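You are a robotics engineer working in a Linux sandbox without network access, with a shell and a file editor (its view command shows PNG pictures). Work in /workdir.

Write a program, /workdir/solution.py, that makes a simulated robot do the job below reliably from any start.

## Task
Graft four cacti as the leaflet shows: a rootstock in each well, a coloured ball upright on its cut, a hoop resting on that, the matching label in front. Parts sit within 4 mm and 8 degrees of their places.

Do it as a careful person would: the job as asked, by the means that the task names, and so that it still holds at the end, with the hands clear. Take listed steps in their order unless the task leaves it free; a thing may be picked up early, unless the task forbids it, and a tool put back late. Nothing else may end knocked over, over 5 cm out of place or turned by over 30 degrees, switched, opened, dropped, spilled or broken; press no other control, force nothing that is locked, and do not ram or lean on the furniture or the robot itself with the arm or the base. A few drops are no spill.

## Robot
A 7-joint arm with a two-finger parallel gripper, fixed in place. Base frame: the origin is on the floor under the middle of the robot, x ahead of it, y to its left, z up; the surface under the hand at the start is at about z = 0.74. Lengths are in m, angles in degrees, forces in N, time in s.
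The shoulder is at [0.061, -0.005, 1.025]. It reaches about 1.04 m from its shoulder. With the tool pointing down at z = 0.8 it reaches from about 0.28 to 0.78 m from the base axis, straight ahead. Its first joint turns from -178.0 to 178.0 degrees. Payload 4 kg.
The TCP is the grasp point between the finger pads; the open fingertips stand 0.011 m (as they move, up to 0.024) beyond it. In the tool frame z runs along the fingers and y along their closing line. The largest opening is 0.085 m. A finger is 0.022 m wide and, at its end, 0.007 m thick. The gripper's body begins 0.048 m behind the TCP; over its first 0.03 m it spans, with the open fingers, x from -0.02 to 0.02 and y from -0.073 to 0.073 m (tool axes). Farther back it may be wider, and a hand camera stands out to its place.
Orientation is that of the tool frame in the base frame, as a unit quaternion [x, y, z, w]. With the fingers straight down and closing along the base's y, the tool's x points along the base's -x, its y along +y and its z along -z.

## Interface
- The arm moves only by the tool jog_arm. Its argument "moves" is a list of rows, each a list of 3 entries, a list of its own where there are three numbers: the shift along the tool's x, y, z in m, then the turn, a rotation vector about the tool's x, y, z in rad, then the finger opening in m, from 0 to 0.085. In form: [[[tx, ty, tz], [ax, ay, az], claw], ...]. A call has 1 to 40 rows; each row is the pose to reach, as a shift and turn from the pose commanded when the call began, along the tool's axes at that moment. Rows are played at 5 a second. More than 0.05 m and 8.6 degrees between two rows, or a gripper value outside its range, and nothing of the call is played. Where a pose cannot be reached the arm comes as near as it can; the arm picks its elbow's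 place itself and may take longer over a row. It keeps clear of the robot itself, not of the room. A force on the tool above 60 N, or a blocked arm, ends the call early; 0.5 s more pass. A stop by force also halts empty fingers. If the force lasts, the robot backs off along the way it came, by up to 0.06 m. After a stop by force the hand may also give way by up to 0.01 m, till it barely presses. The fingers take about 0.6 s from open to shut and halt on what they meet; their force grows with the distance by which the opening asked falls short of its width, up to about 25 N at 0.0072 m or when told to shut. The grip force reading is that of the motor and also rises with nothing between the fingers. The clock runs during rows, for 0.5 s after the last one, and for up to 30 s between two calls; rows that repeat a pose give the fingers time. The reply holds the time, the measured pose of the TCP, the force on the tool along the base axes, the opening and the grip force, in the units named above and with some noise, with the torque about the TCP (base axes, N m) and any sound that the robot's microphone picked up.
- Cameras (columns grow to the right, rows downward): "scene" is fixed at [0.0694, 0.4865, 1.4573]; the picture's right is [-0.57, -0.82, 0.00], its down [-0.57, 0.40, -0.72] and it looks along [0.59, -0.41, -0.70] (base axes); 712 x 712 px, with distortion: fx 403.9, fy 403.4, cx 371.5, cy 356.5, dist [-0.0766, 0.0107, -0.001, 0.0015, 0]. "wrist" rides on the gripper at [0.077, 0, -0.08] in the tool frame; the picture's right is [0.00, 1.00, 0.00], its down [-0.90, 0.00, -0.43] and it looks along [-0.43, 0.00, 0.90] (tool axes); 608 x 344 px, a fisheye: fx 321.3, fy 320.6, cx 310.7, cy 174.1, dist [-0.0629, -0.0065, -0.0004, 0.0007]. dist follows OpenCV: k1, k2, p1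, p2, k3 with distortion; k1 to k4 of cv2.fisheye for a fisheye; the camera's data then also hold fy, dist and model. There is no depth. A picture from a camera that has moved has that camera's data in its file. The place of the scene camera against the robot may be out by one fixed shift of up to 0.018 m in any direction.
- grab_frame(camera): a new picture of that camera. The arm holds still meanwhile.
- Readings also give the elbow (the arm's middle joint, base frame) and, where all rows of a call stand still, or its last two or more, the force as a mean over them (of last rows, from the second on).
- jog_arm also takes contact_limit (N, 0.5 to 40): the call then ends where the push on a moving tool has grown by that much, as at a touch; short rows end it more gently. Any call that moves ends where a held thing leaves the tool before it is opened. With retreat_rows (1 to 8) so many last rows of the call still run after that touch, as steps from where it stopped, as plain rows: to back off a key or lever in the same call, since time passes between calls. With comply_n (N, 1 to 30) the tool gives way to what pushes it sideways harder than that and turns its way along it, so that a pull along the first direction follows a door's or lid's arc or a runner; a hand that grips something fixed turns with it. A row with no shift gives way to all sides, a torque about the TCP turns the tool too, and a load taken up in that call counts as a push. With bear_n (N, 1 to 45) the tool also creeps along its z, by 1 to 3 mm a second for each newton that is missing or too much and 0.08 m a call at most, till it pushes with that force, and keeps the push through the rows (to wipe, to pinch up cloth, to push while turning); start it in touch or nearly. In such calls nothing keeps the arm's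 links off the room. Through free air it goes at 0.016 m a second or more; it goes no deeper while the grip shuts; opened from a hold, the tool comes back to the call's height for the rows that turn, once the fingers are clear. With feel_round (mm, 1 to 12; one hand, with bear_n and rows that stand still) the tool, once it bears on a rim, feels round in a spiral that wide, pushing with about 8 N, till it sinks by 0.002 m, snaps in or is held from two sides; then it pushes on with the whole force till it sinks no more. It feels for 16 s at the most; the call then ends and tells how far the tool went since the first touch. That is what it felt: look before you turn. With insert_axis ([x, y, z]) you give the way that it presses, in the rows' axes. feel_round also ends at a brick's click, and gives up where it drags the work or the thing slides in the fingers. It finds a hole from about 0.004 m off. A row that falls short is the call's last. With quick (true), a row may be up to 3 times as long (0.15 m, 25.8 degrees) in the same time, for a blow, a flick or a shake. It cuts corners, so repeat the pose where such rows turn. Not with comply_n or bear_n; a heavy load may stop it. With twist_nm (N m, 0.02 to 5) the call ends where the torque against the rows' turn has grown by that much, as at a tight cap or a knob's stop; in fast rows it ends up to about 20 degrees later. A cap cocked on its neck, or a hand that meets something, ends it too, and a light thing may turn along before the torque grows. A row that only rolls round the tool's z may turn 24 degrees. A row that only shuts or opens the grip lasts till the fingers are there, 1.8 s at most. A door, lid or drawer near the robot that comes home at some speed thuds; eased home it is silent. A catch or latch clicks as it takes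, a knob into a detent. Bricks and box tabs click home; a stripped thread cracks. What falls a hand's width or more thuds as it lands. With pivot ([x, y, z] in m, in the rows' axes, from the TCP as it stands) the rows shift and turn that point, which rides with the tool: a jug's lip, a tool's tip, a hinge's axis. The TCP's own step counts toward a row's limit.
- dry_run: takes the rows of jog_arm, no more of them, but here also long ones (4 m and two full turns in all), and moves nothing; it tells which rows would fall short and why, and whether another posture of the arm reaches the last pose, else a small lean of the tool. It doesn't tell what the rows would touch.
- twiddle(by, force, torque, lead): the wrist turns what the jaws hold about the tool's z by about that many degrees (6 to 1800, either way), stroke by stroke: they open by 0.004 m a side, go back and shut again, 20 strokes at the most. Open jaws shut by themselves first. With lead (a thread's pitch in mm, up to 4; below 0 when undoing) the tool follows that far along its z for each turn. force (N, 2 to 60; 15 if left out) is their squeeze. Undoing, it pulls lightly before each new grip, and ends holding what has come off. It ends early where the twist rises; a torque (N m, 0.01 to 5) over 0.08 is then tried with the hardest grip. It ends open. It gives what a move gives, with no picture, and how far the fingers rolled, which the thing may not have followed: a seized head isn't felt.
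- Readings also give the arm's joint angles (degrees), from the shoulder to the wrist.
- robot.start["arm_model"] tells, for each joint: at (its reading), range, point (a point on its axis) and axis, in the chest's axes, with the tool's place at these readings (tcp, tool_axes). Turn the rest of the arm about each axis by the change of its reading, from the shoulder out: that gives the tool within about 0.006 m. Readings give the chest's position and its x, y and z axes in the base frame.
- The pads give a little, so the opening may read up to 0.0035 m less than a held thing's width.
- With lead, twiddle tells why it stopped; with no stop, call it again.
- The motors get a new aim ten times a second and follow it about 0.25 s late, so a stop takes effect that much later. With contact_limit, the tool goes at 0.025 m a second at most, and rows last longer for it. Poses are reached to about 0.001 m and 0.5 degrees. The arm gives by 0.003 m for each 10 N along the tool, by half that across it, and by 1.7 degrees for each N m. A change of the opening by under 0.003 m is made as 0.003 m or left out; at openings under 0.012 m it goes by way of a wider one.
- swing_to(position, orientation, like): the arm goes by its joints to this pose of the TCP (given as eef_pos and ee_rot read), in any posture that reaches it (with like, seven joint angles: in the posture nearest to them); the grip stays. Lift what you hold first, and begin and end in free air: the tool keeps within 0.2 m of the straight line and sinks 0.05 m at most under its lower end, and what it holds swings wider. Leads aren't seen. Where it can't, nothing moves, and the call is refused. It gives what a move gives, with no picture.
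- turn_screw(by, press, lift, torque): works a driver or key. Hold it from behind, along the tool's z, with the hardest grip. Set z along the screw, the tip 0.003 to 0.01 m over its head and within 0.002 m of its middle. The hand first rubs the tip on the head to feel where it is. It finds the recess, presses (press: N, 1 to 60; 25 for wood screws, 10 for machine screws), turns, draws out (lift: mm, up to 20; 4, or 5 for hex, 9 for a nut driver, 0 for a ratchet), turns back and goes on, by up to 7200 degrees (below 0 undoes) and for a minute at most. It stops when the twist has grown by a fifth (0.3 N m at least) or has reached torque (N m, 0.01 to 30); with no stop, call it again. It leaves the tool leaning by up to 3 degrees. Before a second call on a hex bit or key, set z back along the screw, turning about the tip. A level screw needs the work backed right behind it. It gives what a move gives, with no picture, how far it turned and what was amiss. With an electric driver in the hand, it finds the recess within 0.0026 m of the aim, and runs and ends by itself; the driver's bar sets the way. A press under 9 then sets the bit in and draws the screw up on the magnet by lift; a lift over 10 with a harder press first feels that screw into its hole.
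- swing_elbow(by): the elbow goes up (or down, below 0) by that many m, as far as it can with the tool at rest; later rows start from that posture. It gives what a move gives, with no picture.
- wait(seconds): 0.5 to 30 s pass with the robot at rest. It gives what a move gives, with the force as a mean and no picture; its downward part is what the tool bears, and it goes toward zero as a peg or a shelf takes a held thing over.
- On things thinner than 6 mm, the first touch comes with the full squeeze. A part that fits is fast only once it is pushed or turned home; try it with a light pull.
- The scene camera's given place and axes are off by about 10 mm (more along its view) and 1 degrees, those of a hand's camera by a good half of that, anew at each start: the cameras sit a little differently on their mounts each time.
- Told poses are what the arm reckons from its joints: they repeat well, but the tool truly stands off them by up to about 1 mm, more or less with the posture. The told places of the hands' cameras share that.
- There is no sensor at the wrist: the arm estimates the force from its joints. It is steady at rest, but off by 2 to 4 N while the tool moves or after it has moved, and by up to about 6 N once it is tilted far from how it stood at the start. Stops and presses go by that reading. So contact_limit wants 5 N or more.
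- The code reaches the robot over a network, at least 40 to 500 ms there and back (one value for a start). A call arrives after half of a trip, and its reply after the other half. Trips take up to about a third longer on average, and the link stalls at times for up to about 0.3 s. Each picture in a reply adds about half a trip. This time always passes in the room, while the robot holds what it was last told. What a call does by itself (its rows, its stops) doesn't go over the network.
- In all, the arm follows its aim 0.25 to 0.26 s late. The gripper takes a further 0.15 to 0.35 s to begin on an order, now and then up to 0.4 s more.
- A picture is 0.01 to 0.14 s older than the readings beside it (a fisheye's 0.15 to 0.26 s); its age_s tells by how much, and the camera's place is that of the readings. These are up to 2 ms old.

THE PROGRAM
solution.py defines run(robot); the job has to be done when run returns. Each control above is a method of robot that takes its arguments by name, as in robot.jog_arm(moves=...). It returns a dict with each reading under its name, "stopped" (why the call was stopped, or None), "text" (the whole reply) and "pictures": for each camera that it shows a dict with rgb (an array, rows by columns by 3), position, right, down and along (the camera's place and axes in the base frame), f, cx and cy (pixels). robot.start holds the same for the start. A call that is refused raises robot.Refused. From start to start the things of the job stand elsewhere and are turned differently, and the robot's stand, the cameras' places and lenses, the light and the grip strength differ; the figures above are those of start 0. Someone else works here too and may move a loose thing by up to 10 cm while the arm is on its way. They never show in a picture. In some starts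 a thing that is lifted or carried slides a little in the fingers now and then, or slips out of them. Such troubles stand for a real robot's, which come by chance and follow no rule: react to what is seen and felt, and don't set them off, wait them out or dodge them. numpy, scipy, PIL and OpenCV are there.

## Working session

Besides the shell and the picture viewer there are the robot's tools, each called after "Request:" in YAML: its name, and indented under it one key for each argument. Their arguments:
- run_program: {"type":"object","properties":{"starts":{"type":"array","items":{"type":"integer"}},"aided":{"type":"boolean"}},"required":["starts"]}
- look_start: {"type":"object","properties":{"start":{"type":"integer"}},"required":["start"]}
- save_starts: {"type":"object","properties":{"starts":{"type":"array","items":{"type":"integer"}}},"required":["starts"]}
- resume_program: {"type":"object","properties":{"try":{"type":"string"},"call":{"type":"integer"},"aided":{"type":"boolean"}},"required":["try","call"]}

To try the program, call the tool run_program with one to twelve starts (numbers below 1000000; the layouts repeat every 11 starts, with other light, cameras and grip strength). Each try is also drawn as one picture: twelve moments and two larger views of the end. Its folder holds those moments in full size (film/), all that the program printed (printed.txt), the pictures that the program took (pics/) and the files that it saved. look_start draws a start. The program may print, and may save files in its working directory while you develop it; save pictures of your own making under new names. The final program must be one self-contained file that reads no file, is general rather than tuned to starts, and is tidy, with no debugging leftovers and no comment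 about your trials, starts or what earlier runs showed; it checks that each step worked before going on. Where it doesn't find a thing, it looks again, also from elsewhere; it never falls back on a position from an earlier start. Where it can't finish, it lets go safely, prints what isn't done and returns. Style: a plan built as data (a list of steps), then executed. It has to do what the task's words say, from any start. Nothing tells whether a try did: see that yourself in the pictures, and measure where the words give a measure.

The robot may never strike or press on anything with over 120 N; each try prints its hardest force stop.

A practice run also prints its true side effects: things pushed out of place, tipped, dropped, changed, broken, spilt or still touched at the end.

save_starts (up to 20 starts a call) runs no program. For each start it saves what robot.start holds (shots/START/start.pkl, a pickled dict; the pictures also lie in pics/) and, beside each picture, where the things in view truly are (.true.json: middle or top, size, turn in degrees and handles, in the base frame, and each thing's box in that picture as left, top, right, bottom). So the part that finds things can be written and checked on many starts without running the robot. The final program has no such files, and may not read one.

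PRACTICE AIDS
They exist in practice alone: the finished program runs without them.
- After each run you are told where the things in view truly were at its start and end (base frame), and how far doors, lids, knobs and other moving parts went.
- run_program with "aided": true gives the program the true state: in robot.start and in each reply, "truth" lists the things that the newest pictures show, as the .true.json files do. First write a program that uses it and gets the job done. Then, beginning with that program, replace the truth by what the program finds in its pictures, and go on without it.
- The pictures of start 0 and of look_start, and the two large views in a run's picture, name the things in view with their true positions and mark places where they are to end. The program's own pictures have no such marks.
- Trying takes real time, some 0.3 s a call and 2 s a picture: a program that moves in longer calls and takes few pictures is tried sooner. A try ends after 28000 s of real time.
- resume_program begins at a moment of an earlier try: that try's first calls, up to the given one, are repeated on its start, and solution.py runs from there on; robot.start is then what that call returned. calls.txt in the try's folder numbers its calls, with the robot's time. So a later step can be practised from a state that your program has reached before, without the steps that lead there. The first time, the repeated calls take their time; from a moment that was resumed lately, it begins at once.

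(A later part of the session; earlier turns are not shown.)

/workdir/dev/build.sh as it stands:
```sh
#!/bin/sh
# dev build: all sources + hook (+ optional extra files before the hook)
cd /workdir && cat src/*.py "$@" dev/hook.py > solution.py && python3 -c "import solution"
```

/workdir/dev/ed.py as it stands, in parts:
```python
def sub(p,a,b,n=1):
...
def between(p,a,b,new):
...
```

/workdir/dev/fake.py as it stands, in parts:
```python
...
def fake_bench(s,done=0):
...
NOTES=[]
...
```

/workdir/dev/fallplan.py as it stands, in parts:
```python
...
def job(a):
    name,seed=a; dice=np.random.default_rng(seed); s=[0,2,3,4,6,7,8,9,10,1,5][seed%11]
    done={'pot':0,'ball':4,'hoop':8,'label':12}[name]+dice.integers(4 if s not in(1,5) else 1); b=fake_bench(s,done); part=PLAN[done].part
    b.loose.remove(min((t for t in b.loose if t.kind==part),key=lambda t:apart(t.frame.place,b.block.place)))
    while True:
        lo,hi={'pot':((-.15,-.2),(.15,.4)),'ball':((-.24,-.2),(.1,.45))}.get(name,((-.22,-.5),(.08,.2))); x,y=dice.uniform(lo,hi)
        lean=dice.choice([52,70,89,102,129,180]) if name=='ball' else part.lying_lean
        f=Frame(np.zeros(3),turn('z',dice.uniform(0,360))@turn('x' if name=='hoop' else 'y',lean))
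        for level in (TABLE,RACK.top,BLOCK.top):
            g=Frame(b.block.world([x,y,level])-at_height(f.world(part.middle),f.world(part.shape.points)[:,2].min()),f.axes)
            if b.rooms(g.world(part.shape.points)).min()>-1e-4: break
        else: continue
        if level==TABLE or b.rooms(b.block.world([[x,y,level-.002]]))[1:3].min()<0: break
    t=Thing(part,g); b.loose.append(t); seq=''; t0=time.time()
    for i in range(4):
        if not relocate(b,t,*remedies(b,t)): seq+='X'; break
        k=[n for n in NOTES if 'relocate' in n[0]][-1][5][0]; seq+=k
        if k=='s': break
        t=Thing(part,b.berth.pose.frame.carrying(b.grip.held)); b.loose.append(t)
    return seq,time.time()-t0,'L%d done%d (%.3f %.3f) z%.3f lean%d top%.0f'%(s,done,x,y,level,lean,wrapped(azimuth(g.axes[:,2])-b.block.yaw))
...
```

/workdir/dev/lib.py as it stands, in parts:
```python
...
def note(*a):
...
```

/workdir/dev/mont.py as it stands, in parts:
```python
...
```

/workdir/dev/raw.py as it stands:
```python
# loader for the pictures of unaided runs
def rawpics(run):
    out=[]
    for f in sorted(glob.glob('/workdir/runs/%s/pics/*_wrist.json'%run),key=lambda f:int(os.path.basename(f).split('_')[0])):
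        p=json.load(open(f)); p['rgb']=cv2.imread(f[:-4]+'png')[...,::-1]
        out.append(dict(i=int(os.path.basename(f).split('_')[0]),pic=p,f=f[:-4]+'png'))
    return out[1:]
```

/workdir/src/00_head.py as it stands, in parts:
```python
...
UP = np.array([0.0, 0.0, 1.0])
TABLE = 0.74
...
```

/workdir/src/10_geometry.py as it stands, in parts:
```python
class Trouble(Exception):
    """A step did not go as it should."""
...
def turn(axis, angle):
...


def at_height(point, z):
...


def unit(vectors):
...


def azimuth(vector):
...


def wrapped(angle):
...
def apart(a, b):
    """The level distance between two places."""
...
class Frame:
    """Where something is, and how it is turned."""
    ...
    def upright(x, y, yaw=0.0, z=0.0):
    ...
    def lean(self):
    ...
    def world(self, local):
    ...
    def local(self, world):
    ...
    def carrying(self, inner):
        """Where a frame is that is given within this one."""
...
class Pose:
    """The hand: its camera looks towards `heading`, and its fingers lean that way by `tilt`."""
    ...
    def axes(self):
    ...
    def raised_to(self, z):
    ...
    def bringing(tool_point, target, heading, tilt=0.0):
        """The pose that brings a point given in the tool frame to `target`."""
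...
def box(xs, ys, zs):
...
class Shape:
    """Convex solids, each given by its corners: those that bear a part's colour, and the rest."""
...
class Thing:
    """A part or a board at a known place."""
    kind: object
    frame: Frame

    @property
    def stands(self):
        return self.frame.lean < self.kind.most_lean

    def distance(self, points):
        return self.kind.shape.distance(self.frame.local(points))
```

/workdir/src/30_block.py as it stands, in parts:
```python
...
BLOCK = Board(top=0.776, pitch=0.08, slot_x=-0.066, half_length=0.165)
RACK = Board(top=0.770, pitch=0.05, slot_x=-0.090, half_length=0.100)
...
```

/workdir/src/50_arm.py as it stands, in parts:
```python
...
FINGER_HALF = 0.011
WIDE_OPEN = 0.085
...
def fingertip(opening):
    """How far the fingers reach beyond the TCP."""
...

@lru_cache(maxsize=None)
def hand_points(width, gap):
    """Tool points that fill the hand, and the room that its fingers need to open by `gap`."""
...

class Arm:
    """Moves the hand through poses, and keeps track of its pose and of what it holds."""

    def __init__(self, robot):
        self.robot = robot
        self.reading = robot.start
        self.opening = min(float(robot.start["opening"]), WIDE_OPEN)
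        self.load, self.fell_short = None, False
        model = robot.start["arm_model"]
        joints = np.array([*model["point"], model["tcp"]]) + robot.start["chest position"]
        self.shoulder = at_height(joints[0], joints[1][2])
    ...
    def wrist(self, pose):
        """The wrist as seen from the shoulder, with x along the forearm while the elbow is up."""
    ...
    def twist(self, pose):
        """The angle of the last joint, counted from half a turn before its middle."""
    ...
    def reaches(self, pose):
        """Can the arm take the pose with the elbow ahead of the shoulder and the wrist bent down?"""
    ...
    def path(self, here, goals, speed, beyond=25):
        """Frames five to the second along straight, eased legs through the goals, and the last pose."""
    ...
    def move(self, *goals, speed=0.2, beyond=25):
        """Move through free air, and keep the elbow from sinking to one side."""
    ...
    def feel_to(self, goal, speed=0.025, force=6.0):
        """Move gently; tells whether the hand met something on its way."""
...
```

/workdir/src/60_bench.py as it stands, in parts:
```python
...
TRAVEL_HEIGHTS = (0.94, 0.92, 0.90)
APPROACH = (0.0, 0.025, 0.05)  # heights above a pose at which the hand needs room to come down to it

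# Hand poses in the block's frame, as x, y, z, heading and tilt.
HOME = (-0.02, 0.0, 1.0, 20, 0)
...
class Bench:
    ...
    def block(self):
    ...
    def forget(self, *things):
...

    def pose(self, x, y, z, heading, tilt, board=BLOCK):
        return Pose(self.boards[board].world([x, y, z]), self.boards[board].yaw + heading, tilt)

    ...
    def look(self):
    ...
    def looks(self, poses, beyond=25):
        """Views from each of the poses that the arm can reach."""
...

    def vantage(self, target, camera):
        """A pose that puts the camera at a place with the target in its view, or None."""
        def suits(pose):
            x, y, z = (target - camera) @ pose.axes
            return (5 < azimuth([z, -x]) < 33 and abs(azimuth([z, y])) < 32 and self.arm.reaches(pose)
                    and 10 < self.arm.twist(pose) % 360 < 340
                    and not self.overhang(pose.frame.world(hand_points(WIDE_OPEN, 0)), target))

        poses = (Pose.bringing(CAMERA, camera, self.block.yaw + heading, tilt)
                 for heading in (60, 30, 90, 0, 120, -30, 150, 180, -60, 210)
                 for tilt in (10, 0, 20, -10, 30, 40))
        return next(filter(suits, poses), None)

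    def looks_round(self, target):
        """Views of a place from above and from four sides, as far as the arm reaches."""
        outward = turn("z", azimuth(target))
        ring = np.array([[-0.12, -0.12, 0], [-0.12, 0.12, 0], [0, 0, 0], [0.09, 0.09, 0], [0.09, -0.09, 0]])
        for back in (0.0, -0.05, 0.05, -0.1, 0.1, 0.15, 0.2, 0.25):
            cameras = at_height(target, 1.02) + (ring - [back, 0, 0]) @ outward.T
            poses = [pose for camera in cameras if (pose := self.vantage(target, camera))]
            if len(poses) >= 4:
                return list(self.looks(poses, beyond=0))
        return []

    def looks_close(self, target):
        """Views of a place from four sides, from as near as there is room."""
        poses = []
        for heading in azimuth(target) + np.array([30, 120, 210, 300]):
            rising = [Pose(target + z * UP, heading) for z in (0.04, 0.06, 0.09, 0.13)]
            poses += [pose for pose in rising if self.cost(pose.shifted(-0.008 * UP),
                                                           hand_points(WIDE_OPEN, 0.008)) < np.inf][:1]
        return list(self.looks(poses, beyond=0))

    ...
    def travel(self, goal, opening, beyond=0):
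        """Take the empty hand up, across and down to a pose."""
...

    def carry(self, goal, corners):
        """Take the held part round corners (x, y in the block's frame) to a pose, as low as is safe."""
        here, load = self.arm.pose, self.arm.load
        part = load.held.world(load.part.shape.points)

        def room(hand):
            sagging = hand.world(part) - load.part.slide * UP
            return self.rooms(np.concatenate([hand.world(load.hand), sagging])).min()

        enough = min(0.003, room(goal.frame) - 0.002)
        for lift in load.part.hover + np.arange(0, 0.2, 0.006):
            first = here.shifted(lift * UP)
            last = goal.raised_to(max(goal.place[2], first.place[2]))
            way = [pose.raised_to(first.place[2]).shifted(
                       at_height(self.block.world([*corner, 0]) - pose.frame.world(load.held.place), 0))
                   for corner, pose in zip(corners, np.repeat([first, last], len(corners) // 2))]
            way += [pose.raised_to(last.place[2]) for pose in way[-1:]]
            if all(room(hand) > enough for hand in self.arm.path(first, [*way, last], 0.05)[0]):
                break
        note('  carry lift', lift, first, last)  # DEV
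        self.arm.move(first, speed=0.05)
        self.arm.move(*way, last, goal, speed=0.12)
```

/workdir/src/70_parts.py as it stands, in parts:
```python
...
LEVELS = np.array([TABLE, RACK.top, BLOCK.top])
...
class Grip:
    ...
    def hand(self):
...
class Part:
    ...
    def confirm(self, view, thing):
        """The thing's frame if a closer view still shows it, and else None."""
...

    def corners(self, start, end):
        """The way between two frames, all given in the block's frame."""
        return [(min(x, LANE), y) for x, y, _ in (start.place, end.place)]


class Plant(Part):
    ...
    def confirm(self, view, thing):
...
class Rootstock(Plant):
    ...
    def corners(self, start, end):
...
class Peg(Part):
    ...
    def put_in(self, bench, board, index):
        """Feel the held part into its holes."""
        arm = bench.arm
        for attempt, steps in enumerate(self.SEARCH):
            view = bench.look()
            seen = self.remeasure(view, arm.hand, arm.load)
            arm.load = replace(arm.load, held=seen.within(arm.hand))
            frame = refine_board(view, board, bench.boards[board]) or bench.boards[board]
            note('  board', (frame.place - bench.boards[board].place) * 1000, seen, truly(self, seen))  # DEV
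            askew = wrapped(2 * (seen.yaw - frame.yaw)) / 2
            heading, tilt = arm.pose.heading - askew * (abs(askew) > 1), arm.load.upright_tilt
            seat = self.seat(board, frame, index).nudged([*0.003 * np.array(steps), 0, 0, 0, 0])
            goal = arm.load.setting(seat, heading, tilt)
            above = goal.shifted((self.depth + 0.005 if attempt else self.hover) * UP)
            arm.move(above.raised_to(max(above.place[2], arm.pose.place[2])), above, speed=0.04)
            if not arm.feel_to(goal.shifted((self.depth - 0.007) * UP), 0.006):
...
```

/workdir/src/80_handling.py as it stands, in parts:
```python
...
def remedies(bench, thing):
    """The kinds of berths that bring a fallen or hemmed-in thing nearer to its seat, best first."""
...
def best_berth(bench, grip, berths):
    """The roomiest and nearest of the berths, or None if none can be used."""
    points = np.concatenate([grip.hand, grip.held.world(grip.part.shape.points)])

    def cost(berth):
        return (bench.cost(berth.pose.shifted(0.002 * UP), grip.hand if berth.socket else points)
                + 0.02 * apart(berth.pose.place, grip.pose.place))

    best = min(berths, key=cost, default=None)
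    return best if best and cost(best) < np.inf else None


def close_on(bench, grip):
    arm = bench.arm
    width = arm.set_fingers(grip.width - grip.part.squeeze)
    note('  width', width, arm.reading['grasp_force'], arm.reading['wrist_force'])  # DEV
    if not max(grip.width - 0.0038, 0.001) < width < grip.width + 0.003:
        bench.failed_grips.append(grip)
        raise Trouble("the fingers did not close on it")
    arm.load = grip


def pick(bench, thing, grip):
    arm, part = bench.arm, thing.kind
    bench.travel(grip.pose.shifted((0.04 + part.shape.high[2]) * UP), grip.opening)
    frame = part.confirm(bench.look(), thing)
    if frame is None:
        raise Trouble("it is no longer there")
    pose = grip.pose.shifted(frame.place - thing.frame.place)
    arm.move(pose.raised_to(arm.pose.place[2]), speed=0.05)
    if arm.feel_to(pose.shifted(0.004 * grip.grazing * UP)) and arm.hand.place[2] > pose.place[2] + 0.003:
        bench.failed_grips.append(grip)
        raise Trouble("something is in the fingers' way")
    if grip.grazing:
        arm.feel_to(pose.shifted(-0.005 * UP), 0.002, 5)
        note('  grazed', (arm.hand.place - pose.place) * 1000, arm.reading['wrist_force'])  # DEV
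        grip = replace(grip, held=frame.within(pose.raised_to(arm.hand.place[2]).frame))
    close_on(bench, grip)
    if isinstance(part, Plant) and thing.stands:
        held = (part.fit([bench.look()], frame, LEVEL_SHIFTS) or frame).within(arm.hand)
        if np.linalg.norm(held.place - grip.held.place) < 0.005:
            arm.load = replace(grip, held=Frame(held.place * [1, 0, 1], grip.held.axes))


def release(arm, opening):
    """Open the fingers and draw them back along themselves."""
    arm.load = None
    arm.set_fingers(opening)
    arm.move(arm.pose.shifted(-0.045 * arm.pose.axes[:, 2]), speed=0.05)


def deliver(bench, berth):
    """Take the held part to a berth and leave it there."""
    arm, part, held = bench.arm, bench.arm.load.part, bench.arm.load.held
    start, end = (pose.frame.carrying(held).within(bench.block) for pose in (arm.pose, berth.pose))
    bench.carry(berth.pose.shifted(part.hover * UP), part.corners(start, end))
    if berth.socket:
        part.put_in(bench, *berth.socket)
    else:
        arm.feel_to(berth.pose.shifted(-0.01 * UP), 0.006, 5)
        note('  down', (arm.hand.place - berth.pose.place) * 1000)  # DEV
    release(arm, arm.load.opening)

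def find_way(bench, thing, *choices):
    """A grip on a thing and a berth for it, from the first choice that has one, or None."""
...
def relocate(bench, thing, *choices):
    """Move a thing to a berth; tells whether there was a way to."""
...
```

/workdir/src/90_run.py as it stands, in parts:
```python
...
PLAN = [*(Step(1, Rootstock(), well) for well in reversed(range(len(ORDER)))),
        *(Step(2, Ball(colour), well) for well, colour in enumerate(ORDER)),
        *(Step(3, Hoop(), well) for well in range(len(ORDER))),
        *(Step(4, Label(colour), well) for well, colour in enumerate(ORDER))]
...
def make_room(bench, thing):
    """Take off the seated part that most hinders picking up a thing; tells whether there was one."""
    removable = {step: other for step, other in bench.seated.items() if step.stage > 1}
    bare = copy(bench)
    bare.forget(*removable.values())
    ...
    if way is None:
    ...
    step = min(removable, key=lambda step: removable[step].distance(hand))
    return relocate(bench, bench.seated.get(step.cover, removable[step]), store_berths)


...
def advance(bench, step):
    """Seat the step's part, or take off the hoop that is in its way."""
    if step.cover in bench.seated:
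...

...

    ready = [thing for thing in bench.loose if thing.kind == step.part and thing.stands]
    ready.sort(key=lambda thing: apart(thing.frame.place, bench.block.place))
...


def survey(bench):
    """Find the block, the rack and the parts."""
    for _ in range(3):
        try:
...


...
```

View /workdir/v/m1.png

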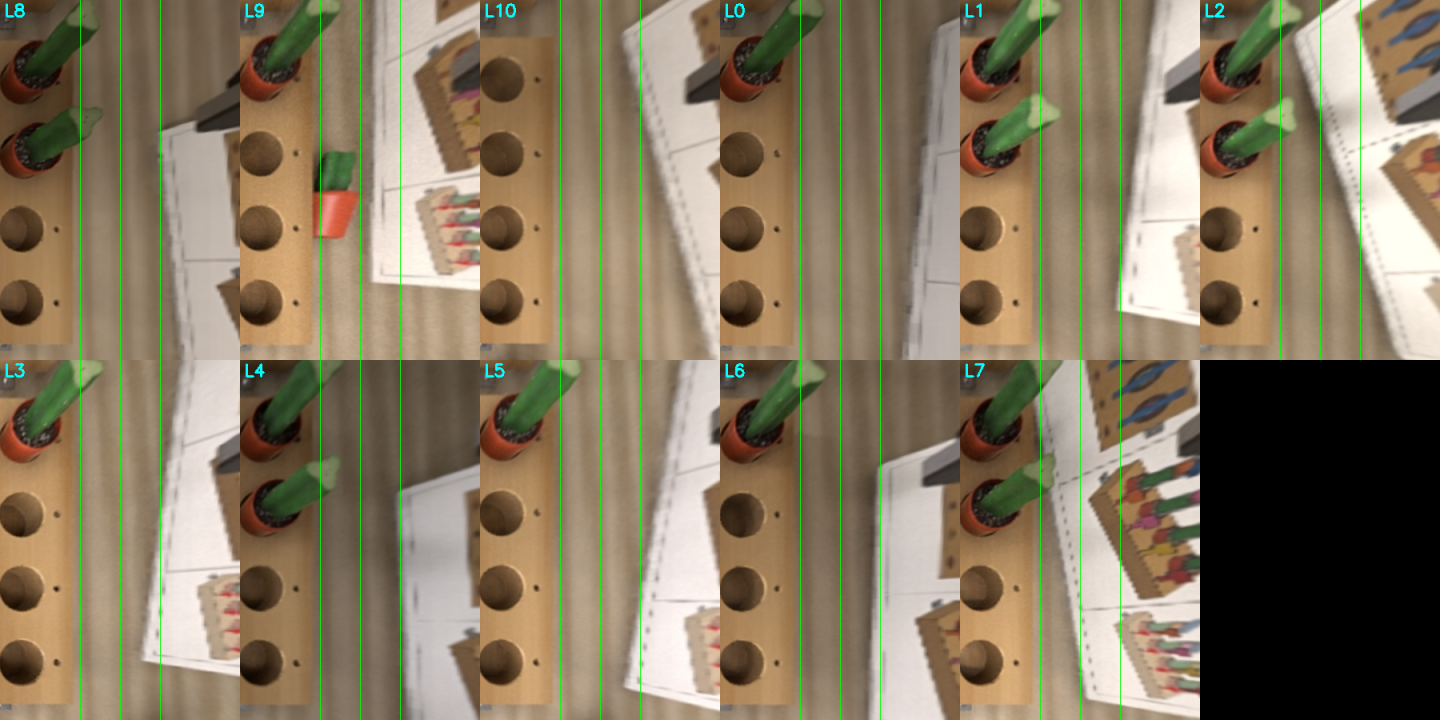

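```bash
cd /workdir && cat dev/ed.py dev/plan.py; grep -n "hand_points\|\.hand\b\|rooms(\|\.cost(\|\.distance(\|overhang\|copy(" src/*.py | grep -v "arm.hand\|self.hand\." 
```

```text
def sub(p,a,b,n=1):
    p=p if '/' in p else __import__('glob').glob('/workdir/src/'+p+'*')[0]
    s=open(p).read(); assert a in s,(p,a); open(p,'w').write(s.replace(a,b) if n==0 else s.replace(a,b,n))
def between(p,a,b,new):
    p=p if '/' in p else __import__('glob').glob('/workdir/src/'+p+'*')[0]
    s=open(p).read(); i=s.index(a); j=s.index(b,i) if b else len(s); open(p,'w').write(s[:i]+new+s[j:])
exec(open('/workdir/dev/lib.py').read()); exec(open('/workdir/dev/fake.py').read())
import time
for s in range(11):
    b=fake_bench(s); out=[]; t0=time.time()
    for st in PLAN:
        try:
            advance(b,st); P=np.array([l[0] for l in b.log]); 
            w=('!near%.2f'%P[:,0].min() if P[:,0].min()<.27 else '')+('!far%.3f'%P[:,0].max() if P[:,0].max()>.722 else '')+('!reach' if P[:,1].min()<1 else '')+('!spin' if max(abs(l[1]) for l in b.log)>200 else '')
            out.append('t%d/%d%s'%(b.grip.pose.tilt,[n for n in NOTES if 'carry' in n[0]][-1][1]*1000,w))
        except Trouble as e: out.append('FAIL')
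        b.seated[st]=Thing(st.part,st.part.seat(BLOCK,b.block,st.well))
    print(s,*out,'%.0fs'%(time.time()-t0))
src/10_geometry.py:191:        return self.kind.shape.distance(self.frame.local(points))
src/50_arm.py:25:def hand_points(width, gap):
src/50_arm.py:69:        self.aim, pose = self.hand, Pose.of(self.hand)
src/60_bench.py:87:    def rooms(self, points):
src/60_bench.py:90:                         *(thing.distance(points) for thing in self.fixtures + self.parts)])
src/60_bench.py:92:    def overhang(self, points, work):
src/60_bench.py:105:            rooms = np.minimum(rooms, self.rooms(points + height * UP))
src/60_bench.py:110:        return cramped + awkward + 0.2 * self.overhang(points, pose.place)
src/60_bench.py:118:                    and not self.overhang(pose.frame.world(hand_points(WIDE_OPEN, 0)), target))
src/60_bench.py:141:            poses += [pose for pose in rising if self.cost(pose.shifted(-0.008 * UP),
src/60_bench.py:142:                                                           hand_points(WIDE_OPEN, 0.008)) < np.inf][:1]
src/60_bench.py:169:            return self.rooms(np.concatenate([hand.world(load.hand), sagging])).min()
src/70_parts.py:38:        return hand_points(self.width, (self.opening - self.width) / 2)
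src/80_handling.py:58:    points = np.concatenate([grip.hand, grip.held.world(grip.part.shape.points)])
src/80_handling.py:61:        return (bench.cost(berth.pose.shifted(0.002 * UP), grip.hand if berth.socket else points)
src/80_handling.py:124:    costs = np.array([bench.cost(grip.pose, grip.hand) + grip.doubt
src/80_handling.py:127:    lifted = copy(bench)
src/85_stock.py:104:    if frame is None or any(thing.distance(frame.place[None]) < 0.001 for thing in bench.parts):
src/90_run.py:48:    bare = copy(bench)
src/90_run.py:54:    hand = np.concatenate([grip.pose.frame.world(grip.hand) + height * UP for height in APPROACH])
src/90_run.py:55:    step = min(removable, key=lambda step: removable[step].distance(hand))
```

```bash
cd /workdir && export OMP_NUM_THREADS=1; python3 dev/plan.py > /tmp/plan_before.txt; cat > /tmp/e1.py <<'E'
exec(open('/workdir/dev/ed.py').read())
between('10','''    """A part or a board at a known place."""''',None,'''    """A part, a board or the hand at a known place."""
    kind: object
    frame: Frame

    @property
    def stands(self):
        return self.frame.lean < self.kind.most_lean

    @cached_property
    def points(self):
        return self.frame.world(self.kind.shape.points)

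    def shifted(self, by):
        return Thing(self.kind, Frame(self.frame.place + by, self.frame.axes))

    def carried_by(self, frame):
        return Thing(self.kind, frame.carrying(self.frame))

    def distance(self, points):
        return self.kind.shape.distance(self.frame.local(points))

    def gap(self, other):
        """How near another thing is; either may be thin enough to pass between the other's points."""
        gap = self.distance(other.points)
        return min(gap, other.distance(self.points)) if gap < Shape.NEAR else gap
''')
between('50','@lru_cache(maxsize=None)\ndef hand_points','\n\nclass Arm','''class Hand:
    """The hand, with the room that its fingers need to open by `gap` on either side of a width."""

    def __init__(self, width, gap):
        inner, outer, tip = width / 2 + 0.002, width / 2 + gap, fingertip(width)
        finger = (-FINGER_HALF, FINGER_HALF)
        boxes = [(0.004, finger, (inner, outer + 0.008), (tip - 0.003, tip)),
                 (0.004, finger, (inner, outer + 0.012), (tip - 0.036, tip - 0.006)),
                 (0.006, (-0.014, 0.014), (inner, outer + 0.030), (tip - 0.060, tip - 0.036)),
                 (0.008, (-0.022, 0.022), (-0.008, 0.075), (-0.080, -0.046)),
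                 (0.012, (-0.043, 0.043), (-0.008, 0.045), (-0.200, -0.080)),
                 (0.010, (-0.066, -0.043), (-0.008, 0.024), (-0.126, -0.078)),
                 (0.010, (0.060, 0.104), (-0.008, 0.022), (-0.124, -0.074)),
                 (0.012, (0.043, 0.092), (-0.008, 0.049), (-0.184, -0.144))]
        half = [box(*(np.linspace(low, high, 2 + int((high - low) / spacing)) for low, high in sides))
                for spacing, *sides in boxes]
        self.shape = Shape(plain=[points * [1, side, 1] for points in half for side in (-1, 1)])


@lru_cache(maxsize=256)
def hand_body(width, gap=0.0):
    """The hand in the tool frame."""
    return Thing(Hand(width, gap), Frame.upright(0, 0))
''')
sub('60','''    def pose(self, x, y''','''    def without(self, *things):
        """The bench as it would be without the things, for planning."""
        bench = copy(self)
        bench.forget(*things)
        return bench

    def pose(self, x, y''')
between('60','    def rooms(self, points)','    def vantage','''    def rooms(self, bodies, lift=0.0):
        """How near the bodies, once lifted, come to the table and to each thing on it."""
        return np.min([[min(body.points[:, 2].min() - TABLE, Shape.NEAR),
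                        *(thing.gap(body) for thing in self.fixtures + self.parts)]
                       for body in (body.shifted(lift * UP) for body in bodies)], 0)

    def overhang(self, body, work):
        """How far a body reaches behind the block and the work, where the leaflet may lean."""
        x, _, z = self.block.local(body.points).T
        foot = max(0.10, self.block.local(work)[0] + 0.03)
        return max(np.max(x - foot - 0.55 * (z - TABLE)), 0.0)

    def cost(self, pose, *bodies):
        """How cramped and awkward a pose is for the tool's bodies; infinite if they can't come down."""
        above = pose.raised_to(max(pose.place[2] + 0.06, TRAVEL_HEIGHTS[-1]))
        if not (self.arm.reaches(pose) and self.arm.reaches(above)):
            return np.inf
        bodies, rooms = [body.carried_by(pose.frame) for body in bodies], Shape.NEAR
        for height in APPROACH:
            rooms = np.minimum(rooms, self.rooms(bodies, height))
            if rooms.min() < -OVERLAP:
                return np.inf
        cramped = np.interp(rooms, [-OVERLAP, 0.001, 0.004, Shape.NEAR], [0.04, 0.007, 0.003, 0]).sum()
        awkward = 2e-6 * pose.tilt ** 2 + 1e-5 * abs(self.arm.twist(pose) % 360 - 90)
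        return cramped + awkward + 0.2 * max(self.overhang(body, pose.place) for body in bodies)

''')
sub('60','''to come down to it
''','''to come down to it
OVERLAP = 0.002  # shapes that overlap by more than this can't pass each other
''')
sub('60','self.overhang(pose.frame.world(hand_points(WIDE_OPEN, 0)), target))','self.overhang(hand_body(WIDE_OPEN).carried_by(pose.frame), target))')
between('60','        poses = []\n        for heading in azimuth','        return list(self.looks(poses, beyond=0))\n\n    def above','''        poses, hand = [], hand_body(WIDE_OPEN, 0.008)
        for heading in azimuth(target) + np.array([30, 120, 210, 300]):
            rising = [Pose(target + z * UP, heading) for z in (0.04, 0.06, 0.09, 0.13)]
            poses += [pose for pose in rising if self.cost(pose.shifted(-0.008 * UP), hand) < np.inf][:1]
''')
between('60','    def carry(self',None,'''    def carry(self, goal, corners):
        """Take the held part round corners (x, y in the block's frame) to a pose, as low as is safe."""
        arm, load = self.arm, self.arm.load

        def room(hand):
            sagging = load.body.carried_by(hand).shifted(-load.part.slide * UP)
            return self.rooms([load.hand.carried_by(hand), sagging]).min()

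        def way(lift, attitudes):
            first = arm.pose.shifted(lift * UP)
            last = goal.raised_to(max(goal.place[2], first.place[2]))
            turns = [Pose.bringing(load.held.place, self.block.world([*corner, 0]), pose.heading, pose.tilt)
                     for corner, pose in zip(corners, np.repeat(attitudes, len(corners) // 2))]
            return [first, *(pose.raised_to(first.place[2]) for pose in turns),
                    *(pose.raised_to(last.place[2]) for pose in turns[-1:]), last]

        def all_along(poses, holds):
            return all(map(holds, arm.path(poses[0], poses[1:], 0.05)[0]))

        attitudes = [arm.pose, goal]
        if not all_along(way(load.part.hover, attitudes), arm.reaches):
            note('  !! untilted')  # DEV
            attitudes = [replace(pose, tilt=0) for pose in attitudes]
        enough = min(0.003, room(goal.frame) - 0.002)
        for lift in load.part.hover + np.arange(0, 0.2, 0.006):
            poses = way(lift, attitudes)
            if all_along(poses, lambda hand: room(hand) > enough):
                break
        note('  carry lift', lift, poses[0], poses[-1])  # DEV
        arm.move(poses[0], speed=0.05)
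        arm.move(*poses[1:], goal, speed=0.12)
''')
sub('70','''        return hand_points(self.width, (self.opening - self.width) / 2)
''','''        return hand_body(self.width, (self.opening - self.width) / 2)

    @property
    def body(self):
        return Thing(self.part, self.held)
''')
between('80','''    points = np.concatenate([grip.hand''','    best = min(berths','''    def cost(berth):
        bodies = [grip.hand] if berth.socket else [grip.hand, grip.body]
        return (bench.cost(berth.pose.shifted(0.002 * UP), *bodies)
                + 0.02 * apart(berth.pose.place, grip.pose.place))

''')
sub('80','''        bench.failed_grips.append(grip)
''','',0)
between('80','    frame = part.confirm(','    if frame is None','''    view = bench.look()
    hidden = view.hidden(thing.points, bench.parts).mean() > 0.25
    frame = thing.frame if hidden else part.confirm(view, thing)
''')
sub('80','''    lifted = copy(bench)
    lifted.forget(thing)
''','''    lifted = bench.without(thing)
''')
sub('80','''        pick(bench, thing, grip)
        deliver(bench, berth)
    return bool(way)
''','''        try:
            pick(bench, thing, grip)
            deliver(bench, berth)
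        except Trouble:
            bench.failed_grips.append(grip)
            raise
    return bool(way)


def pushing_pose(bench, thing, shift):
    """The best pose in which the shut fingers stand just behind a thing to shift it, or None."""
    fist, rest, onward = hand_body(0.0), bench.without(thing), unit(shift)
    middle = thing.frame.world(thing.kind.middle)

    def cost(pose):
        if not 0 < thing.gap(fist.carried_by(pose.frame)) < 0.003:
            return np.inf
        if thing.gap(fist.carried_by(pose.shifted(0.01 * onward).frame)) > -0.001:
            return np.inf
        return bench.cost(pose, fist) + rest.cost(pose.shifted(shift), fist) + pose.place[2]

    poses = [Pose(at_height(middle - back * onward, level + above + fingertip(0)), azimuth(onward) + spin)
             for level, above, back, spin in product(LEVELS, (0.003, 0.010), np.arange(0.01, 0.09, 0.002),
                                                     range(0, 360, 90))]
    best = min(poses, key=cost)
    return best if cost(best) < np.inf else None


def nudge(bench, thing):
    """Ease a thing that no grip fits on to where one does; tells whether there was a way to."""
    rest = bench.without(thing)
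    for length, direction in product((0.022, 0.045), bench.block.yaw + np.arange(0, 360, 45)):
        shift = length * turn("z", direction)[:, 0]
        moved, trial = thing.shifted(shift), bench.without(thing)
        trial.loose.append(moved)
        pose = rest.rooms([moved], 0.002).min() > 0 and pushing_pose(bench, thing, shift)
        if pose and find_way(trial, moved, *remedies(bench, moved)):
            note('  nudge', thing.kind, thing.frame, pose, shift)  # DEV
            bench.forget(thing)
            bench.travel(pose.shifted(APPROACH[-1] * UP), 0.0)
            if bench.arm.feel_to(pose):
                raise Trouble("something is in the fingers' way")
            bench.arm.feel_to(pose.shifted(shift), 0.006)
            bench.arm.move(bench.arm.pose.shifted(-0.2 * shift), speed=0.02)
            return True
    return False
''')
between('90','    bare = copy(bench)','    return relocate(bench, bench.seated.get','''    way = find_way(bench.without(*removable.values()), thing, *remedies(bench, thing))
    if way is None:
        return False
    grip, _ = way
    hands = [grip.hand.carried_by(grip.pose.frame).shifted(height * UP) for height in APPROACH]
    step = min(removable, key=lambda step: min(map(removable[step].gap, hands)))
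''')
E
python3 /tmp/e1.py; sed -i 's/b.rooms(g.world(part.shape.points))/b.rooms([Thing(part,g)])/; s/b.rooms(b.block.world(\[\[x,y,level-.002\]\]))\[1:3\].min()<0/min(t.distance(b.block.world([[x,y,level-.002]])) for t in b.fixtures)<0/' dev/fallplan.py; python3 dev/plan.py > /tmp/plan_after.txt; paste -d'\n' /tmp/plan_before.txt /tmp/plan_after.txt
```

```text
0 t-10/57 t10/57 t0/52 t-20/52 t0/31 t0/31 t0/31 t0/13 t10/58 t10/58 t10/58 t10/52 t19/44 t19/44 t19/44 t19/44 15s
0 t-10/57 t10/57 t0/52 t-20/52 t0/31 t0/31 t0/31 t0/13 t10/58 t10/58 t10/58 t10/52 t19/44 t19/44 t19/44 t19/44 21s
1 t0/57 t0/57 t10/52 t0/52 t0/37 t0/13 t0/13 t0/13 t10/58 t10/58 t16/58 t28/52 t19/44 FAIL t19/44 t19/44 17s
1 t0/57 t0/57 t10/52 t0/52 t0/37 t0/13 t0/13 t0/13 t10/58 t10/58 t16/58 t28/52 t19/44 FAIL t19/44 t19/44 24s
2 t0/57 t20/64 t-10/57 t-20/52 t0/31 t0/13 t0/19 t0/13 t10/58 t10/58 t10/58 t10/52 t19/44 t19/44 t19/44 t19/44 14s
2 t0/57 t20/64 t-10/57 t-20/52 t0/31 t0/13 t0/19 t0/13 t10/58 t10/58 t10/58 t10/52 t19/44 t19/44 t19/44 t19/44 20s
3 t0/57 t10/52 t0/52 t20/57 t0/31 t0/31 t0/31 t0/13 t10/58 t10/58 t10/58 t10/52 t19/44 t19/44 t19/44 t19/44 16s
3 t0/57 t10/52 t0/52 t20/57 t0/31 t0/31 t0/31 t0/13 t10/58 t10/58 t10/58 t10/52 t19/44 t19/44 t19/44 t19/44 22s
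4 t0/57 t0/57 t10/57 t0/52 t0/31 t0/31 t0/31 t0/13 t10/58 t10/58 t10/58 t10/52 t19/44 t19/44 t19/44 t19/44 17s
4 t0/57 t0/57 t10/57 t0/52 t0/31 t0/31 t0/31 t0/13 t10/58 t10/58 t10/58 t10/52 t19/44 t19/44 t19/44 t19/44 25s
5 t-10/57 t0/57 t0/52 t0/52 t0/31 t0/13 t0/13 t0/13 t10/58 t10/58 t13/58 t22/52 t19/44 FAIL t19/44 t19/44 17s
5 t-10/57 t0/57 t0/52 t0/52 t0/31 t0/13 t0/13 t0/13 t10/58 t10/58 t13/58 t22/52 t19/44 FAIL t19/44 t19/44 25s
6 t0/57 t0/57 t0/52 t-10/52 t0/37 t0/13 t0/37 t0/13 t10/58 t10/58 t16/58 t28/52 t19/44 t19/44 t19/44 t19/44 18s
6 t0/57 t0/57 t0/52 t-10/52 t0/37 t0/13 t0/37 t0/13 t10/58 t10/58 t16/58 t28/52 t19/44 t19/44 t19/44 t19/44 24s
7 t0/57 t10/57 t0/52 t20/57 t0/25 t0/13 t0/25 t0/13 t10/58 t10/58 t10/58 t10/52 t19/44 t19/44 t19/44 t19/44 16s
7 t0/57 t10/57 t0/52 t20/57 t0/25 t0/13 t0/25 t0/13 t10/58 t10/58 t10/58 t10/52 t19/44 t19/44 t19/44 t19/44 23s
8 t0/57 t0/57 t-10/57 t10/52 t0/37 t0/13 t0/13 t0/13 t10/58 t10/58 t10/58 t10/52 t19/44 t19/44 t19/44 t19/44 18s
8 t0/57 t0/57 t0/52 t10/52 t0/37 t0/13 t0/13 t0/13 t10/58 t10/58 t10/58 t10/52 t19/44 t19/44 t19/44 t19/44 24s
9 t10/52 t0/57 t0/57 t-20/52 t0/37 t0/31 t-10/31 t0/13 t10/58 t10/58 t10/58 t10/52 t19/44 t19/44 t19/44 t19/44 15s
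9 t10/52 t0/57 t0/57 t-20/52 t0/37 t0/31 t-10/31 t0/13 t10/58 t10/58 t10/58 t10/52 t19/44 t19/44 t19/44 t19/44 19s
10 t0/57 t0/57 t0/57 t0/52 t0/13 t0/13 t0/13 t0/13 t10/58 t10/58 t10/58 t16/52 t19/44 t19/44 t19/44 t19/44 18s
10 t0/57 t0/57 t0/57 t0/52 t0/13 t0/13 t0/13 t0/13 t10/58 t10/58 t10/58 t16/52 t19/44 t19/44 t19/44 t19/44 23s
```

```bash
cd /workdir && export OMP_NUM_THREADS=1; cat > /tmp/e2.py <<'E'
exec(open('/workdir/dev/ed.py').read())
between('90','    ready = [thing for thing in bench.loose if thing.kind == step.part','\n\ndef survey','''    things = [thing for thing in bench.loose if thing.kind == step.part]
    things.sort(key=lambda thing: apart(thing.frame.place, bench.block.place))
    if any(relocate(bench, thing, berths) for thing in things if thing.stands):
        return
    hemmed_in = (thing for thing in things if not find_way(bench, thing, *remedies(bench, thing)))
    if not any(make_room(bench, thing) or nudge(bench, thing) for thing in hemmed_in):
        raise Trouble("it can't be reached" if things else "it is not found")
''')
sub('90',"Seat the step's part, or take off the hoop that is in its way.","Seat the step's part, or else make the move that has to come before that.")
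E
python3 /tmp/e2.py; cat > dev/rollplan.py <<'E'
# offline: fallen parts that have rolled or slid against something; is there a way?
exec(open('/workdir/dev/lib.py').read()); exec(open('/workdir/dev/fake.py').read())
import time,collections
def job(a):
    name,seed=a; dice=np.random.default_rng(seed); s=[0,2,3,4,6,7,8,9,10,1,5][seed%11]
    done={'pot':0,'ball':4,'hoop':8,'label':12}[name]+dice.integers(4 if s not in(1,5) else 1)
    if name=='label' and s not in (1,5): done=15
    b=fake_bench(s,done); part=PLAN[done].part
    b.travel=lambda *a:None; b.arm.feel_to=lambda *a:False
    b.loose.remove(min((t for t in b.loose if t.kind==part),key=lambda t:apart(t.frame.place,b.block.place)))
    while True:
        lo,hi={'pot':((-.15,-.2),(.15,.3)),'ball':((-.2,-.2),(.1,.3))}.get(name,((-.22,-.5),(.08,.2))); x,y=dice.uniform(lo,hi)
        lean=dice.choice([0,52,70,89,102,129,180]) if name=='ball' else part.lying_lean
        f=Frame(np.zeros(3),turn('z',dice.uniform(0,360))@turn('x' if name=='hoop' else 'y',lean))
        for level in (TABLE,RACK.top,BLOCK.top):
            t=Thing(part,Frame(b.block.world([x,y,level])-at_height(f.world(part.middle),f.world(part.shape.points)[:,2].min()),f.axes))
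            if b.rooms([t]).min()>-1e-4: break
        else: continue
        d=turn('z',dice.uniform(0,360))[:,0]
        for k in range(40):
            if b.rooms([t.shifted(.001*d)]).min()<-1e-4: break
            t=t.shifted(.001*d)
        else: continue
        x,y,_=b.block.local(t.frame.world(part.middle))
        if level==TABLE or min(u.distance(b.block.world([[x,y,level-.002]])) for u in b.fixtures)<0: break
    g=t.frame; b.loose.append(t); seq=''; t0=time.time()
    for i in range(6):
        if not relocate(b,t,*remedies(b,t)):
            if make_room(b,t): seq+='R'; continue
            if nudge(b,t):
                seq+='N'; t=t.shifted([n for n in NOTES if 'nudge' in n[0]][-1][4]); b.loose.append(t); continue
            seq+='X'; break
        k=[n for n in NOTES if 'relocate' in n[0]][-1][5][0]; seq+='u'*('untilted' in NOTES[-2][0])+k
        if k=='s': break
        t=Thing(part,b.berth.pose.frame.carrying(b.grip.held)); b.loose.append(t)
    return seq,time.time()-t0,'#%d L%d done%d (%.3f %.3f) z%.3f lean%d top%.0f'%(seed,s,done,x,y,level,lean,wrapped(azimuth(g.axes[:,2])-b.block.yaw))
import multiprocessing as mp
with mp.Pool(2) as pool:
    for name in sys.argv[2:]:
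        R=pool.map(job,[(name,i) for i in range(int(sys.argv[1]))],1); print(name,collections.Counter(r[0] for r in R),'%.0fs'%max(r[1] for r in R),*[r[0]+' '+r[2] for r in R if r[0][-1]!='s'],sep='\n  ',flush=True)
E
time timeout 570 python3 dev/rollplan.py 50 pot ball
```

```text
pot
  Counter({'s': 19, 'Ns': 13, 'ls': 6, 'us': 6, 'Nls': 3, 'X': 1, 'Nus': 1, 'lNs': 1})
  9s
  X #3 L4 done3 (-0.075 0.202) z0.740 lean84 top-158
ball
  Counter({'ols': 15, 'os': 10, 'ls': 9, 's': 7, 'ouls': 5, 'uls': 1, 'ous': 1, 'us': 1, 'X': 1})
  7s
  X #45 L2 done7 (-0.043 0.180) z0.740 lean102 top-14
real	2m55.614s
user	5m43.474s
sys	0m3.711s
```

```bash
cd /workdir && export OMP_NUM_THREADS=1; cat > /tmp/dbg.py <<'E'
src=open('/workdir/dev/rollplan.py').read()
head,tail=src.split('import time,collections')
exec(head)
_path=Arm.path
def path(self,here,goals,speed,beyond=25):
    fr,last=_path(self,here,goals,speed,beyond)
    if speed==0.12 or (speed==.05 and len(goals)>0 and not getattr(self,'seen',None) is self.load):
        self.seen=self.load
        M=[]
        for p in fr:
            w=self.wrist(p); on,_,up=p.axes[:,2]@w.axes; el=w.world([-self.forearm,0,0])
            M.append([np.linalg.norm(w.place),el@unit(at_height(w.place,0)),-up,on])
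        M=np.array(M)
        if not all(map(self.reaches,fr)): print('final' if speed==.12 else 'first',self.load.part,M.min(0).round(3),M[:,0].max().round(3),here,last,flush=True)
    return fr,last
Arm.path=path
exec('import time,collections'+tail)
E
timeout 570 python3 /tmp/dbg.py 36 pot ball label | cut -c1-200
```

```text
first rootstock [ 0.331  0.247 -0.044  0.228] 0.639 P(0.6913 -0.0006 0.8225 h228.0 t5.0) P(0.3998 -0.1623 0.8332 h213.8 t-79.0)
final rootstock [0.329 0.228 0.006 0.218] 0.648 P(0.6913 -0.0006 0.8525 h228.0 t5.0) P(0.3998 -0.1623 0.8332 h213.8 t-79.0)
first rootstock [0.316 0.197 0.084 0.298] 0.375 P(0.4489 -0.1641 0.8224 h-5.4 t10.0) P(0.3781 -0.1938 0.8342 h-151.1 t-74.0)
final rootstock [0.316 0.197 0.084 0.298] 0.381 P(0.4489 -0.1641 0.8224 h-5.4 t10.0) P(0.3781 -0.1938 0.8342 h-151.1 t-74.0)
first rootstock [0.312 0.261 0.1   0.254] 0.662 P(0.6491 -0.3259 0.8585 h40.0 t5.0) P(0.3813 -0.1569 0.8585 h205.8 t-79.0)
final rootstock [0.301 0.236 0.146 0.224] 0.68 P(0.6491 -0.3259 0.8945 h40.0 t5.0) P(0.3813 -0.1569 0.8332 h205.8 t-79.0)
first rootstock [ 0.314  0.257 -0.042  0.264] 0.657 P(0.6812 -0.2037 0.8225 h219.4 t5.0) P(0.3813 -0.1569 0.8332 h205.8 t-79.0)
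final rootstock [ 0.309  0.239 -0.001  0.257] 0.667 P(0.6812 -0.2037 0.8525 h219.4 t5.0) P(0.3813 -0.1569 0.8332 h205.8 t-79.0)
first rootstock [0.353 0.267 0.063 0.228] 0.612 P(0.6751 -0.1514 0.8225 h48.7 t5.0) P(0.3779 -0.1939 0.8332 h208.9 t-79.0)
final rootstock [0.351 0.257 0.081 0.225] 0.626 P(0.6751 -0.1514 0.8405 h48.7 t5.0) P(0.3779 -0.1939 0.8332 h208.9 t-79.0)
pot
  Counter({'Ns': 11, 's': 10, 'ls': 5, 'us': 4, 'Nls': 3, 'X': 1, 'Nus': 1, 'lNs': 1})
  10s
  X #3 L4 done3 (-0.075 0.202) z0.740 lean84 top-158
first orange ball [0.292 0.172 0.009 0.185] 0.482 P(0.5596 0.0225 0.8198 h317.9 t30.0) P(0.3902 -0.1066 0.8198 h262.3 t-62.0)
first red ball [0.305 0.215 0.101 0.17 ] 0.565 P(0.5025 0.1245 0.7785 h94.2 t-55.0) P(0.3833 -0.2005 0.7826 h69.1 t37.0)
first orange ball [ 0.331  0.242 -0.159  0.469] 0.618 P(0.6474 0.1481 0.7846 h27.7 t25.0) P(0.6508 0.1560 0.7847 h288.0 t24.0)
first orange ball [ 0.362  0.251 -0.065  0.257] 0.653 P(0.6843 0.1069 0.7843 h32.7 t25.0) P(0.6855 0.1224 0.7843 h107.0 t-45.0)
first pink ball [0.336 0.199 0.085 0.879] 0.422 P(0.5761 -0.1002 0.8170 h0.0 t20.0) P(0.4380 -0.2133 0.8170 h25.1 t20.0)
first orange ball [ 0.36   0.252 -0.078  0.409] 0.644 P(0.6835 0.1095 0.7846 h185.2 t-25.0) P(0.6879 0.1153 0.7847 h104.1 t-24.0)
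ball
  Counter({'ols': 10, 'os': 8, 's': 7, 'ls': 5, 'ouls': 3, 'uls': 1, 'ous': 1, 'us': 1})
  7s
first orange label [0.382 0.245 0.008 0.391] 0.508 P(0.1639 -0.4179 0.8065 h22.4 t-55.0) P(0.0137 -0.6210 0.8584 h-53.9 t35.0)
first orange label [0.373 0.235 0.023 0.455] 0.499 P(0.3743 -0.2605 0.8076 h56.4 t-50.0) P(0.4020 -0.5067 0.8566 h-10.1 t40.0)
first orange label [0.354 0.205 0.053 0.024] 0.633 P(0.5183 0.1615 0.8098 h29.1 t-30.0) P(0.5166 -0.5596 0.8485 h3.8 t60.0)
first orange label [ 0.291  0.222 -0.297  0.524] 0.518 P(0.4160 0.0158 0.8084 h93.3 t-45.0) P(0.5516 -0.4083 0.8546 h7.5 t45.0)
first orange label [ 0.229  0.244 -0.63   0.445] 0.52 P(0.4115 0.2047 0.8084 h118.0 t-45.0) P(0.5523 -0.4222 0.8546 h4.4 t45.0)
first orange label [ 0.246  0.192 -0.431  0.339] 0.523 P(0.5588 0.0293 0.8388 h99.4 t-50.0) P(0.4111 -0.5067 0.8557 h-9.0 t40.0)
first orange label [ 0.217  0.244 -0.671  0.146] 0.645 P(0.6432 0.1794 0.8076 h108.0 t-50.0) P(0.4068 -0.5065 0.8566 h-10.0 t40.0)
first orange label [ 0.298  0.232 -0.308  0.456] 0.517 P(0.4269 -0.0858 0.8076 h79.7 t-50.0) P(0.4093 -0.5334 0.8566 h-13.0 t40.0)
first orange label [ 0.188  0.245 -0.753  0.41 ] 0.499 P(0.4176 0.1367 0.8076 h109.2 t-50.0) P(0.4020 -0.5067 0.8566 h-10.1 t40.0)
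first orange label [ 0.291  0.222 -0.297  0.524] 0.518 P(0.4160 0.0158 0.8084 h93.3 t-45.0) P(0.5516 -0.4083 0.8546 h7.5 t45.0)
first orange label [ 0.229  0.244 -0.63   0.445] 0.52 P(0.4115 0.2047 0.8084 h118.0 t-45.0) P(0.5523 -0.4222 0.8546 h4.4 t45.0)
first orange label [ 0.351  0.227 -0.05   0.582] 0.569 P(0.4165 -0.1307 0.8091 h74.2 t-40.0) P(0.5140 -0.5097 0.8526 h3.8 t50.0)
first orange label [0.404 0.242 0.087 0.56 ] 0.529 P(0.3666 -0.3147 0.8091 h51.3 t-40.0) P(0.3971 -0.5551 0.8526 h-9.0 t50.0)
first orange label [ 0.268  0.225 -0.376  0.481] 0.5 P(0.4010 -0.0587 0.8076 h82.4 t-50.0) P(0.4068 -0.5065 0.8566 h-10.0 t40.0)
first orange label [0.382 0.245 0.008 0.391] 0.508 P(0.1639 -0.4179 0.8065 h22.4 t-55.0) P(0.0137 -0.6210 0.8584 h-53.9 t35.0)
first orange label [ 0.298  0.232 -0.308  0.456] 0.517 P(0.4269 -0.0858 0.8076 h79.7 t-50.0) P(0.4093 -0.5334 0.8566 h-13.0 t40.0)
final orange label [ 0.388  0.125  0.537 -0.292] 0.72 P(0.6738 -0.1527 0.9358 h97.5 t30.0) P(0.4164 0.0097 0.8098 h273.3 t30.0)
first orange label [ 0.291  0.222 -0.297  0.524] 0.518 P(0.4160 0.0158 0.8084 h93.3 t-45.0) P(0.5516 -0.4083 0.8546 h7.5 t45.0)
first orange label [ 0.265  0.224 -0.384  0.485] 0.499 P(0.3967 -0.0588 0.8076 h82.3 t-50.0) P(0.4020 -0.5067 0.8566 h-10.1 t40.0)
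first orange label [ 0.362  0.18   0.08  -0.113] 0.692 P(0.6544 0.0293 0.8458 h57.6 t-30.0) P(0.5166 -0.5596 0.8485 h3.8 t60.0)
final orange label [ 0.443  0.115  0.225 -0.332] 0.735 P(0.6544 0.0293 0.9478 h57.6 t-30.0) P(0.5166 -0.5596 0.8485 h3.8 t60.0)
first orange label [0.407 0.247 0.059 0.469] 0.52 P(0.4651 -0.1927 0.8084 h69.3 t-45.0) P(0.5523 -0.4222 0.8546 h4.4 t45.0)
first orange label [ 0.291  0.221 -0.275  0.555] 0.537 P(0.3888 -0.1103 0.8084 h75.2 t-45.0) P(0.3977 -0.5552 0.8546 h-9.0 t45.0)
first orange label [ 0.218  0.235 -0.607  0.519] 0.531 P(0.4004 0.0752 0.8084 h101.7 t-45.0) P(0.4467 -0.5168 0.8546 h-4.2 t45.0)
first orange label [0.375 0.236 0.025 0.452] 0.5 P(0.3788 -0.2603 0.8076 h56.8 t-50.0) P(0.4068 -0.5065 0.8566 h-10.0 t40.0)
first red label [ 0.339  0.223 -0.057  0.523] 0.604 P(0.3900 -0.1468 0.8091 h70.8 t-40.0) P(0.4609 -0.5818 0.8526 h-0.2 t50.0)
first orange label [0.398 0.247 0.055 0.427] 0.517 P(0.3935 -0.2855 0.8076 h55.5 t-50.0) P(0.4093 -0.5334 0.8566 h-13.0 t40.0)
first orange label [ 0.249  0.245 -0.598  0.172] 0.618 P(0.6118 -0.1939 0.8065 h74.6 t-55.0) P(0.0137 -0.6210 0.8584 h-53.9 t35.0)
first orange label [0.373 0.235 0.023 0.455] 0.499 P(0.3743 -0.2605 0.8076 h56.4 t-50.0) P(0.4020 -0.5067 0.8566 h-10.1 t40.0)
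label
  Counter({'lus': 12, 'RRlus': 6, 'X': 3, 's': 3, 'olus': 3, 'us': 2, 'ls': 2, 'Rlus': 2, 'ous': 1, 'RRolus': 1, 'ols': 1})
  12s
  X #0 L0 done15 (0.037 -0.084) z0.776 lean90 top-84
  X #10 L5 done12 (-0.038 0.023) z0.776 lean90 top-62
  X #12 L2 done15 (0.036 -0.467) z0.740 lean90 top-111
```

```bash
cd /workdir && export OMP_NUM_THREADS=1; cat > /tmp/e2.py <<'E'
exec(open('/workdir/dev/ed.py').read())
sub('70','''    def corners(self, start, end):
        return []
''','''    def corners(self, start, end):
        return [start.place[:2], end.place[:2]]
''')
E
python3 /tmp/e2.py; timeout 570 python3 /tmp/dbg.py 36 pot | cut -c1-200; dev/build.sh
```

```text
first rootstock [ 0.332  0.251 -0.058  0.228] 0.658 P(0.6913 -0.0006 0.8225 h228.0 t5.0) P(0.3998 -0.1623 0.8332 h213.8 t-79.0)
first rootstock [0.315 0.198 0.069 0.298] 0.385 P(0.4489 -0.1641 0.8224 h-5.4 t10.0) P(0.3781 -0.1938 0.8342 h-151.1 t-74.0)
first rootstock [0.312 0.261 0.1   0.254] 0.679 P(0.6491 -0.3259 0.8585 h40.0 t5.0) P(0.3813 -0.1569 0.8585 h205.8 t-79.0)
final rootstock [0.286 0.106 0.199 0.099] 0.699 P(0.6491 -0.3259 0.9005 h40.0 t5.0) P(0.3813 -0.1569 0.8332 h205.8 t-79.0)
first rootstock [ 0.317  0.261 -0.054  0.257] 0.677 P(0.6812 -0.2037 0.8225 h219.4 t5.0) P(0.3813 -0.1569 0.8332 h205.8 t-79.0)
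final rootstock [0.282 0.163 0.071 0.262] 0.665 P(0.6812 -0.2037 0.8405 h219.4 t5.0) P(0.3813 -0.1569 0.8332 h205.8 t-79.0)
first rootstock [0.355 0.27  0.052 0.228] 0.63 P(0.6751 -0.1514 0.8225 h48.7 t5.0) P(0.3779 -0.1939 0.8332 h208.9 t-79.0)
pot
  Counter({'Ns': 11, 's': 10, 'ls': 5, 'us': 4, 'Nls': 3, 'X': 1, 'Nus': 1, 'lNs': 1})
  10s
  X #3 L4 done3 (-0.075 0.202) z0.740 lean84 top-158
```

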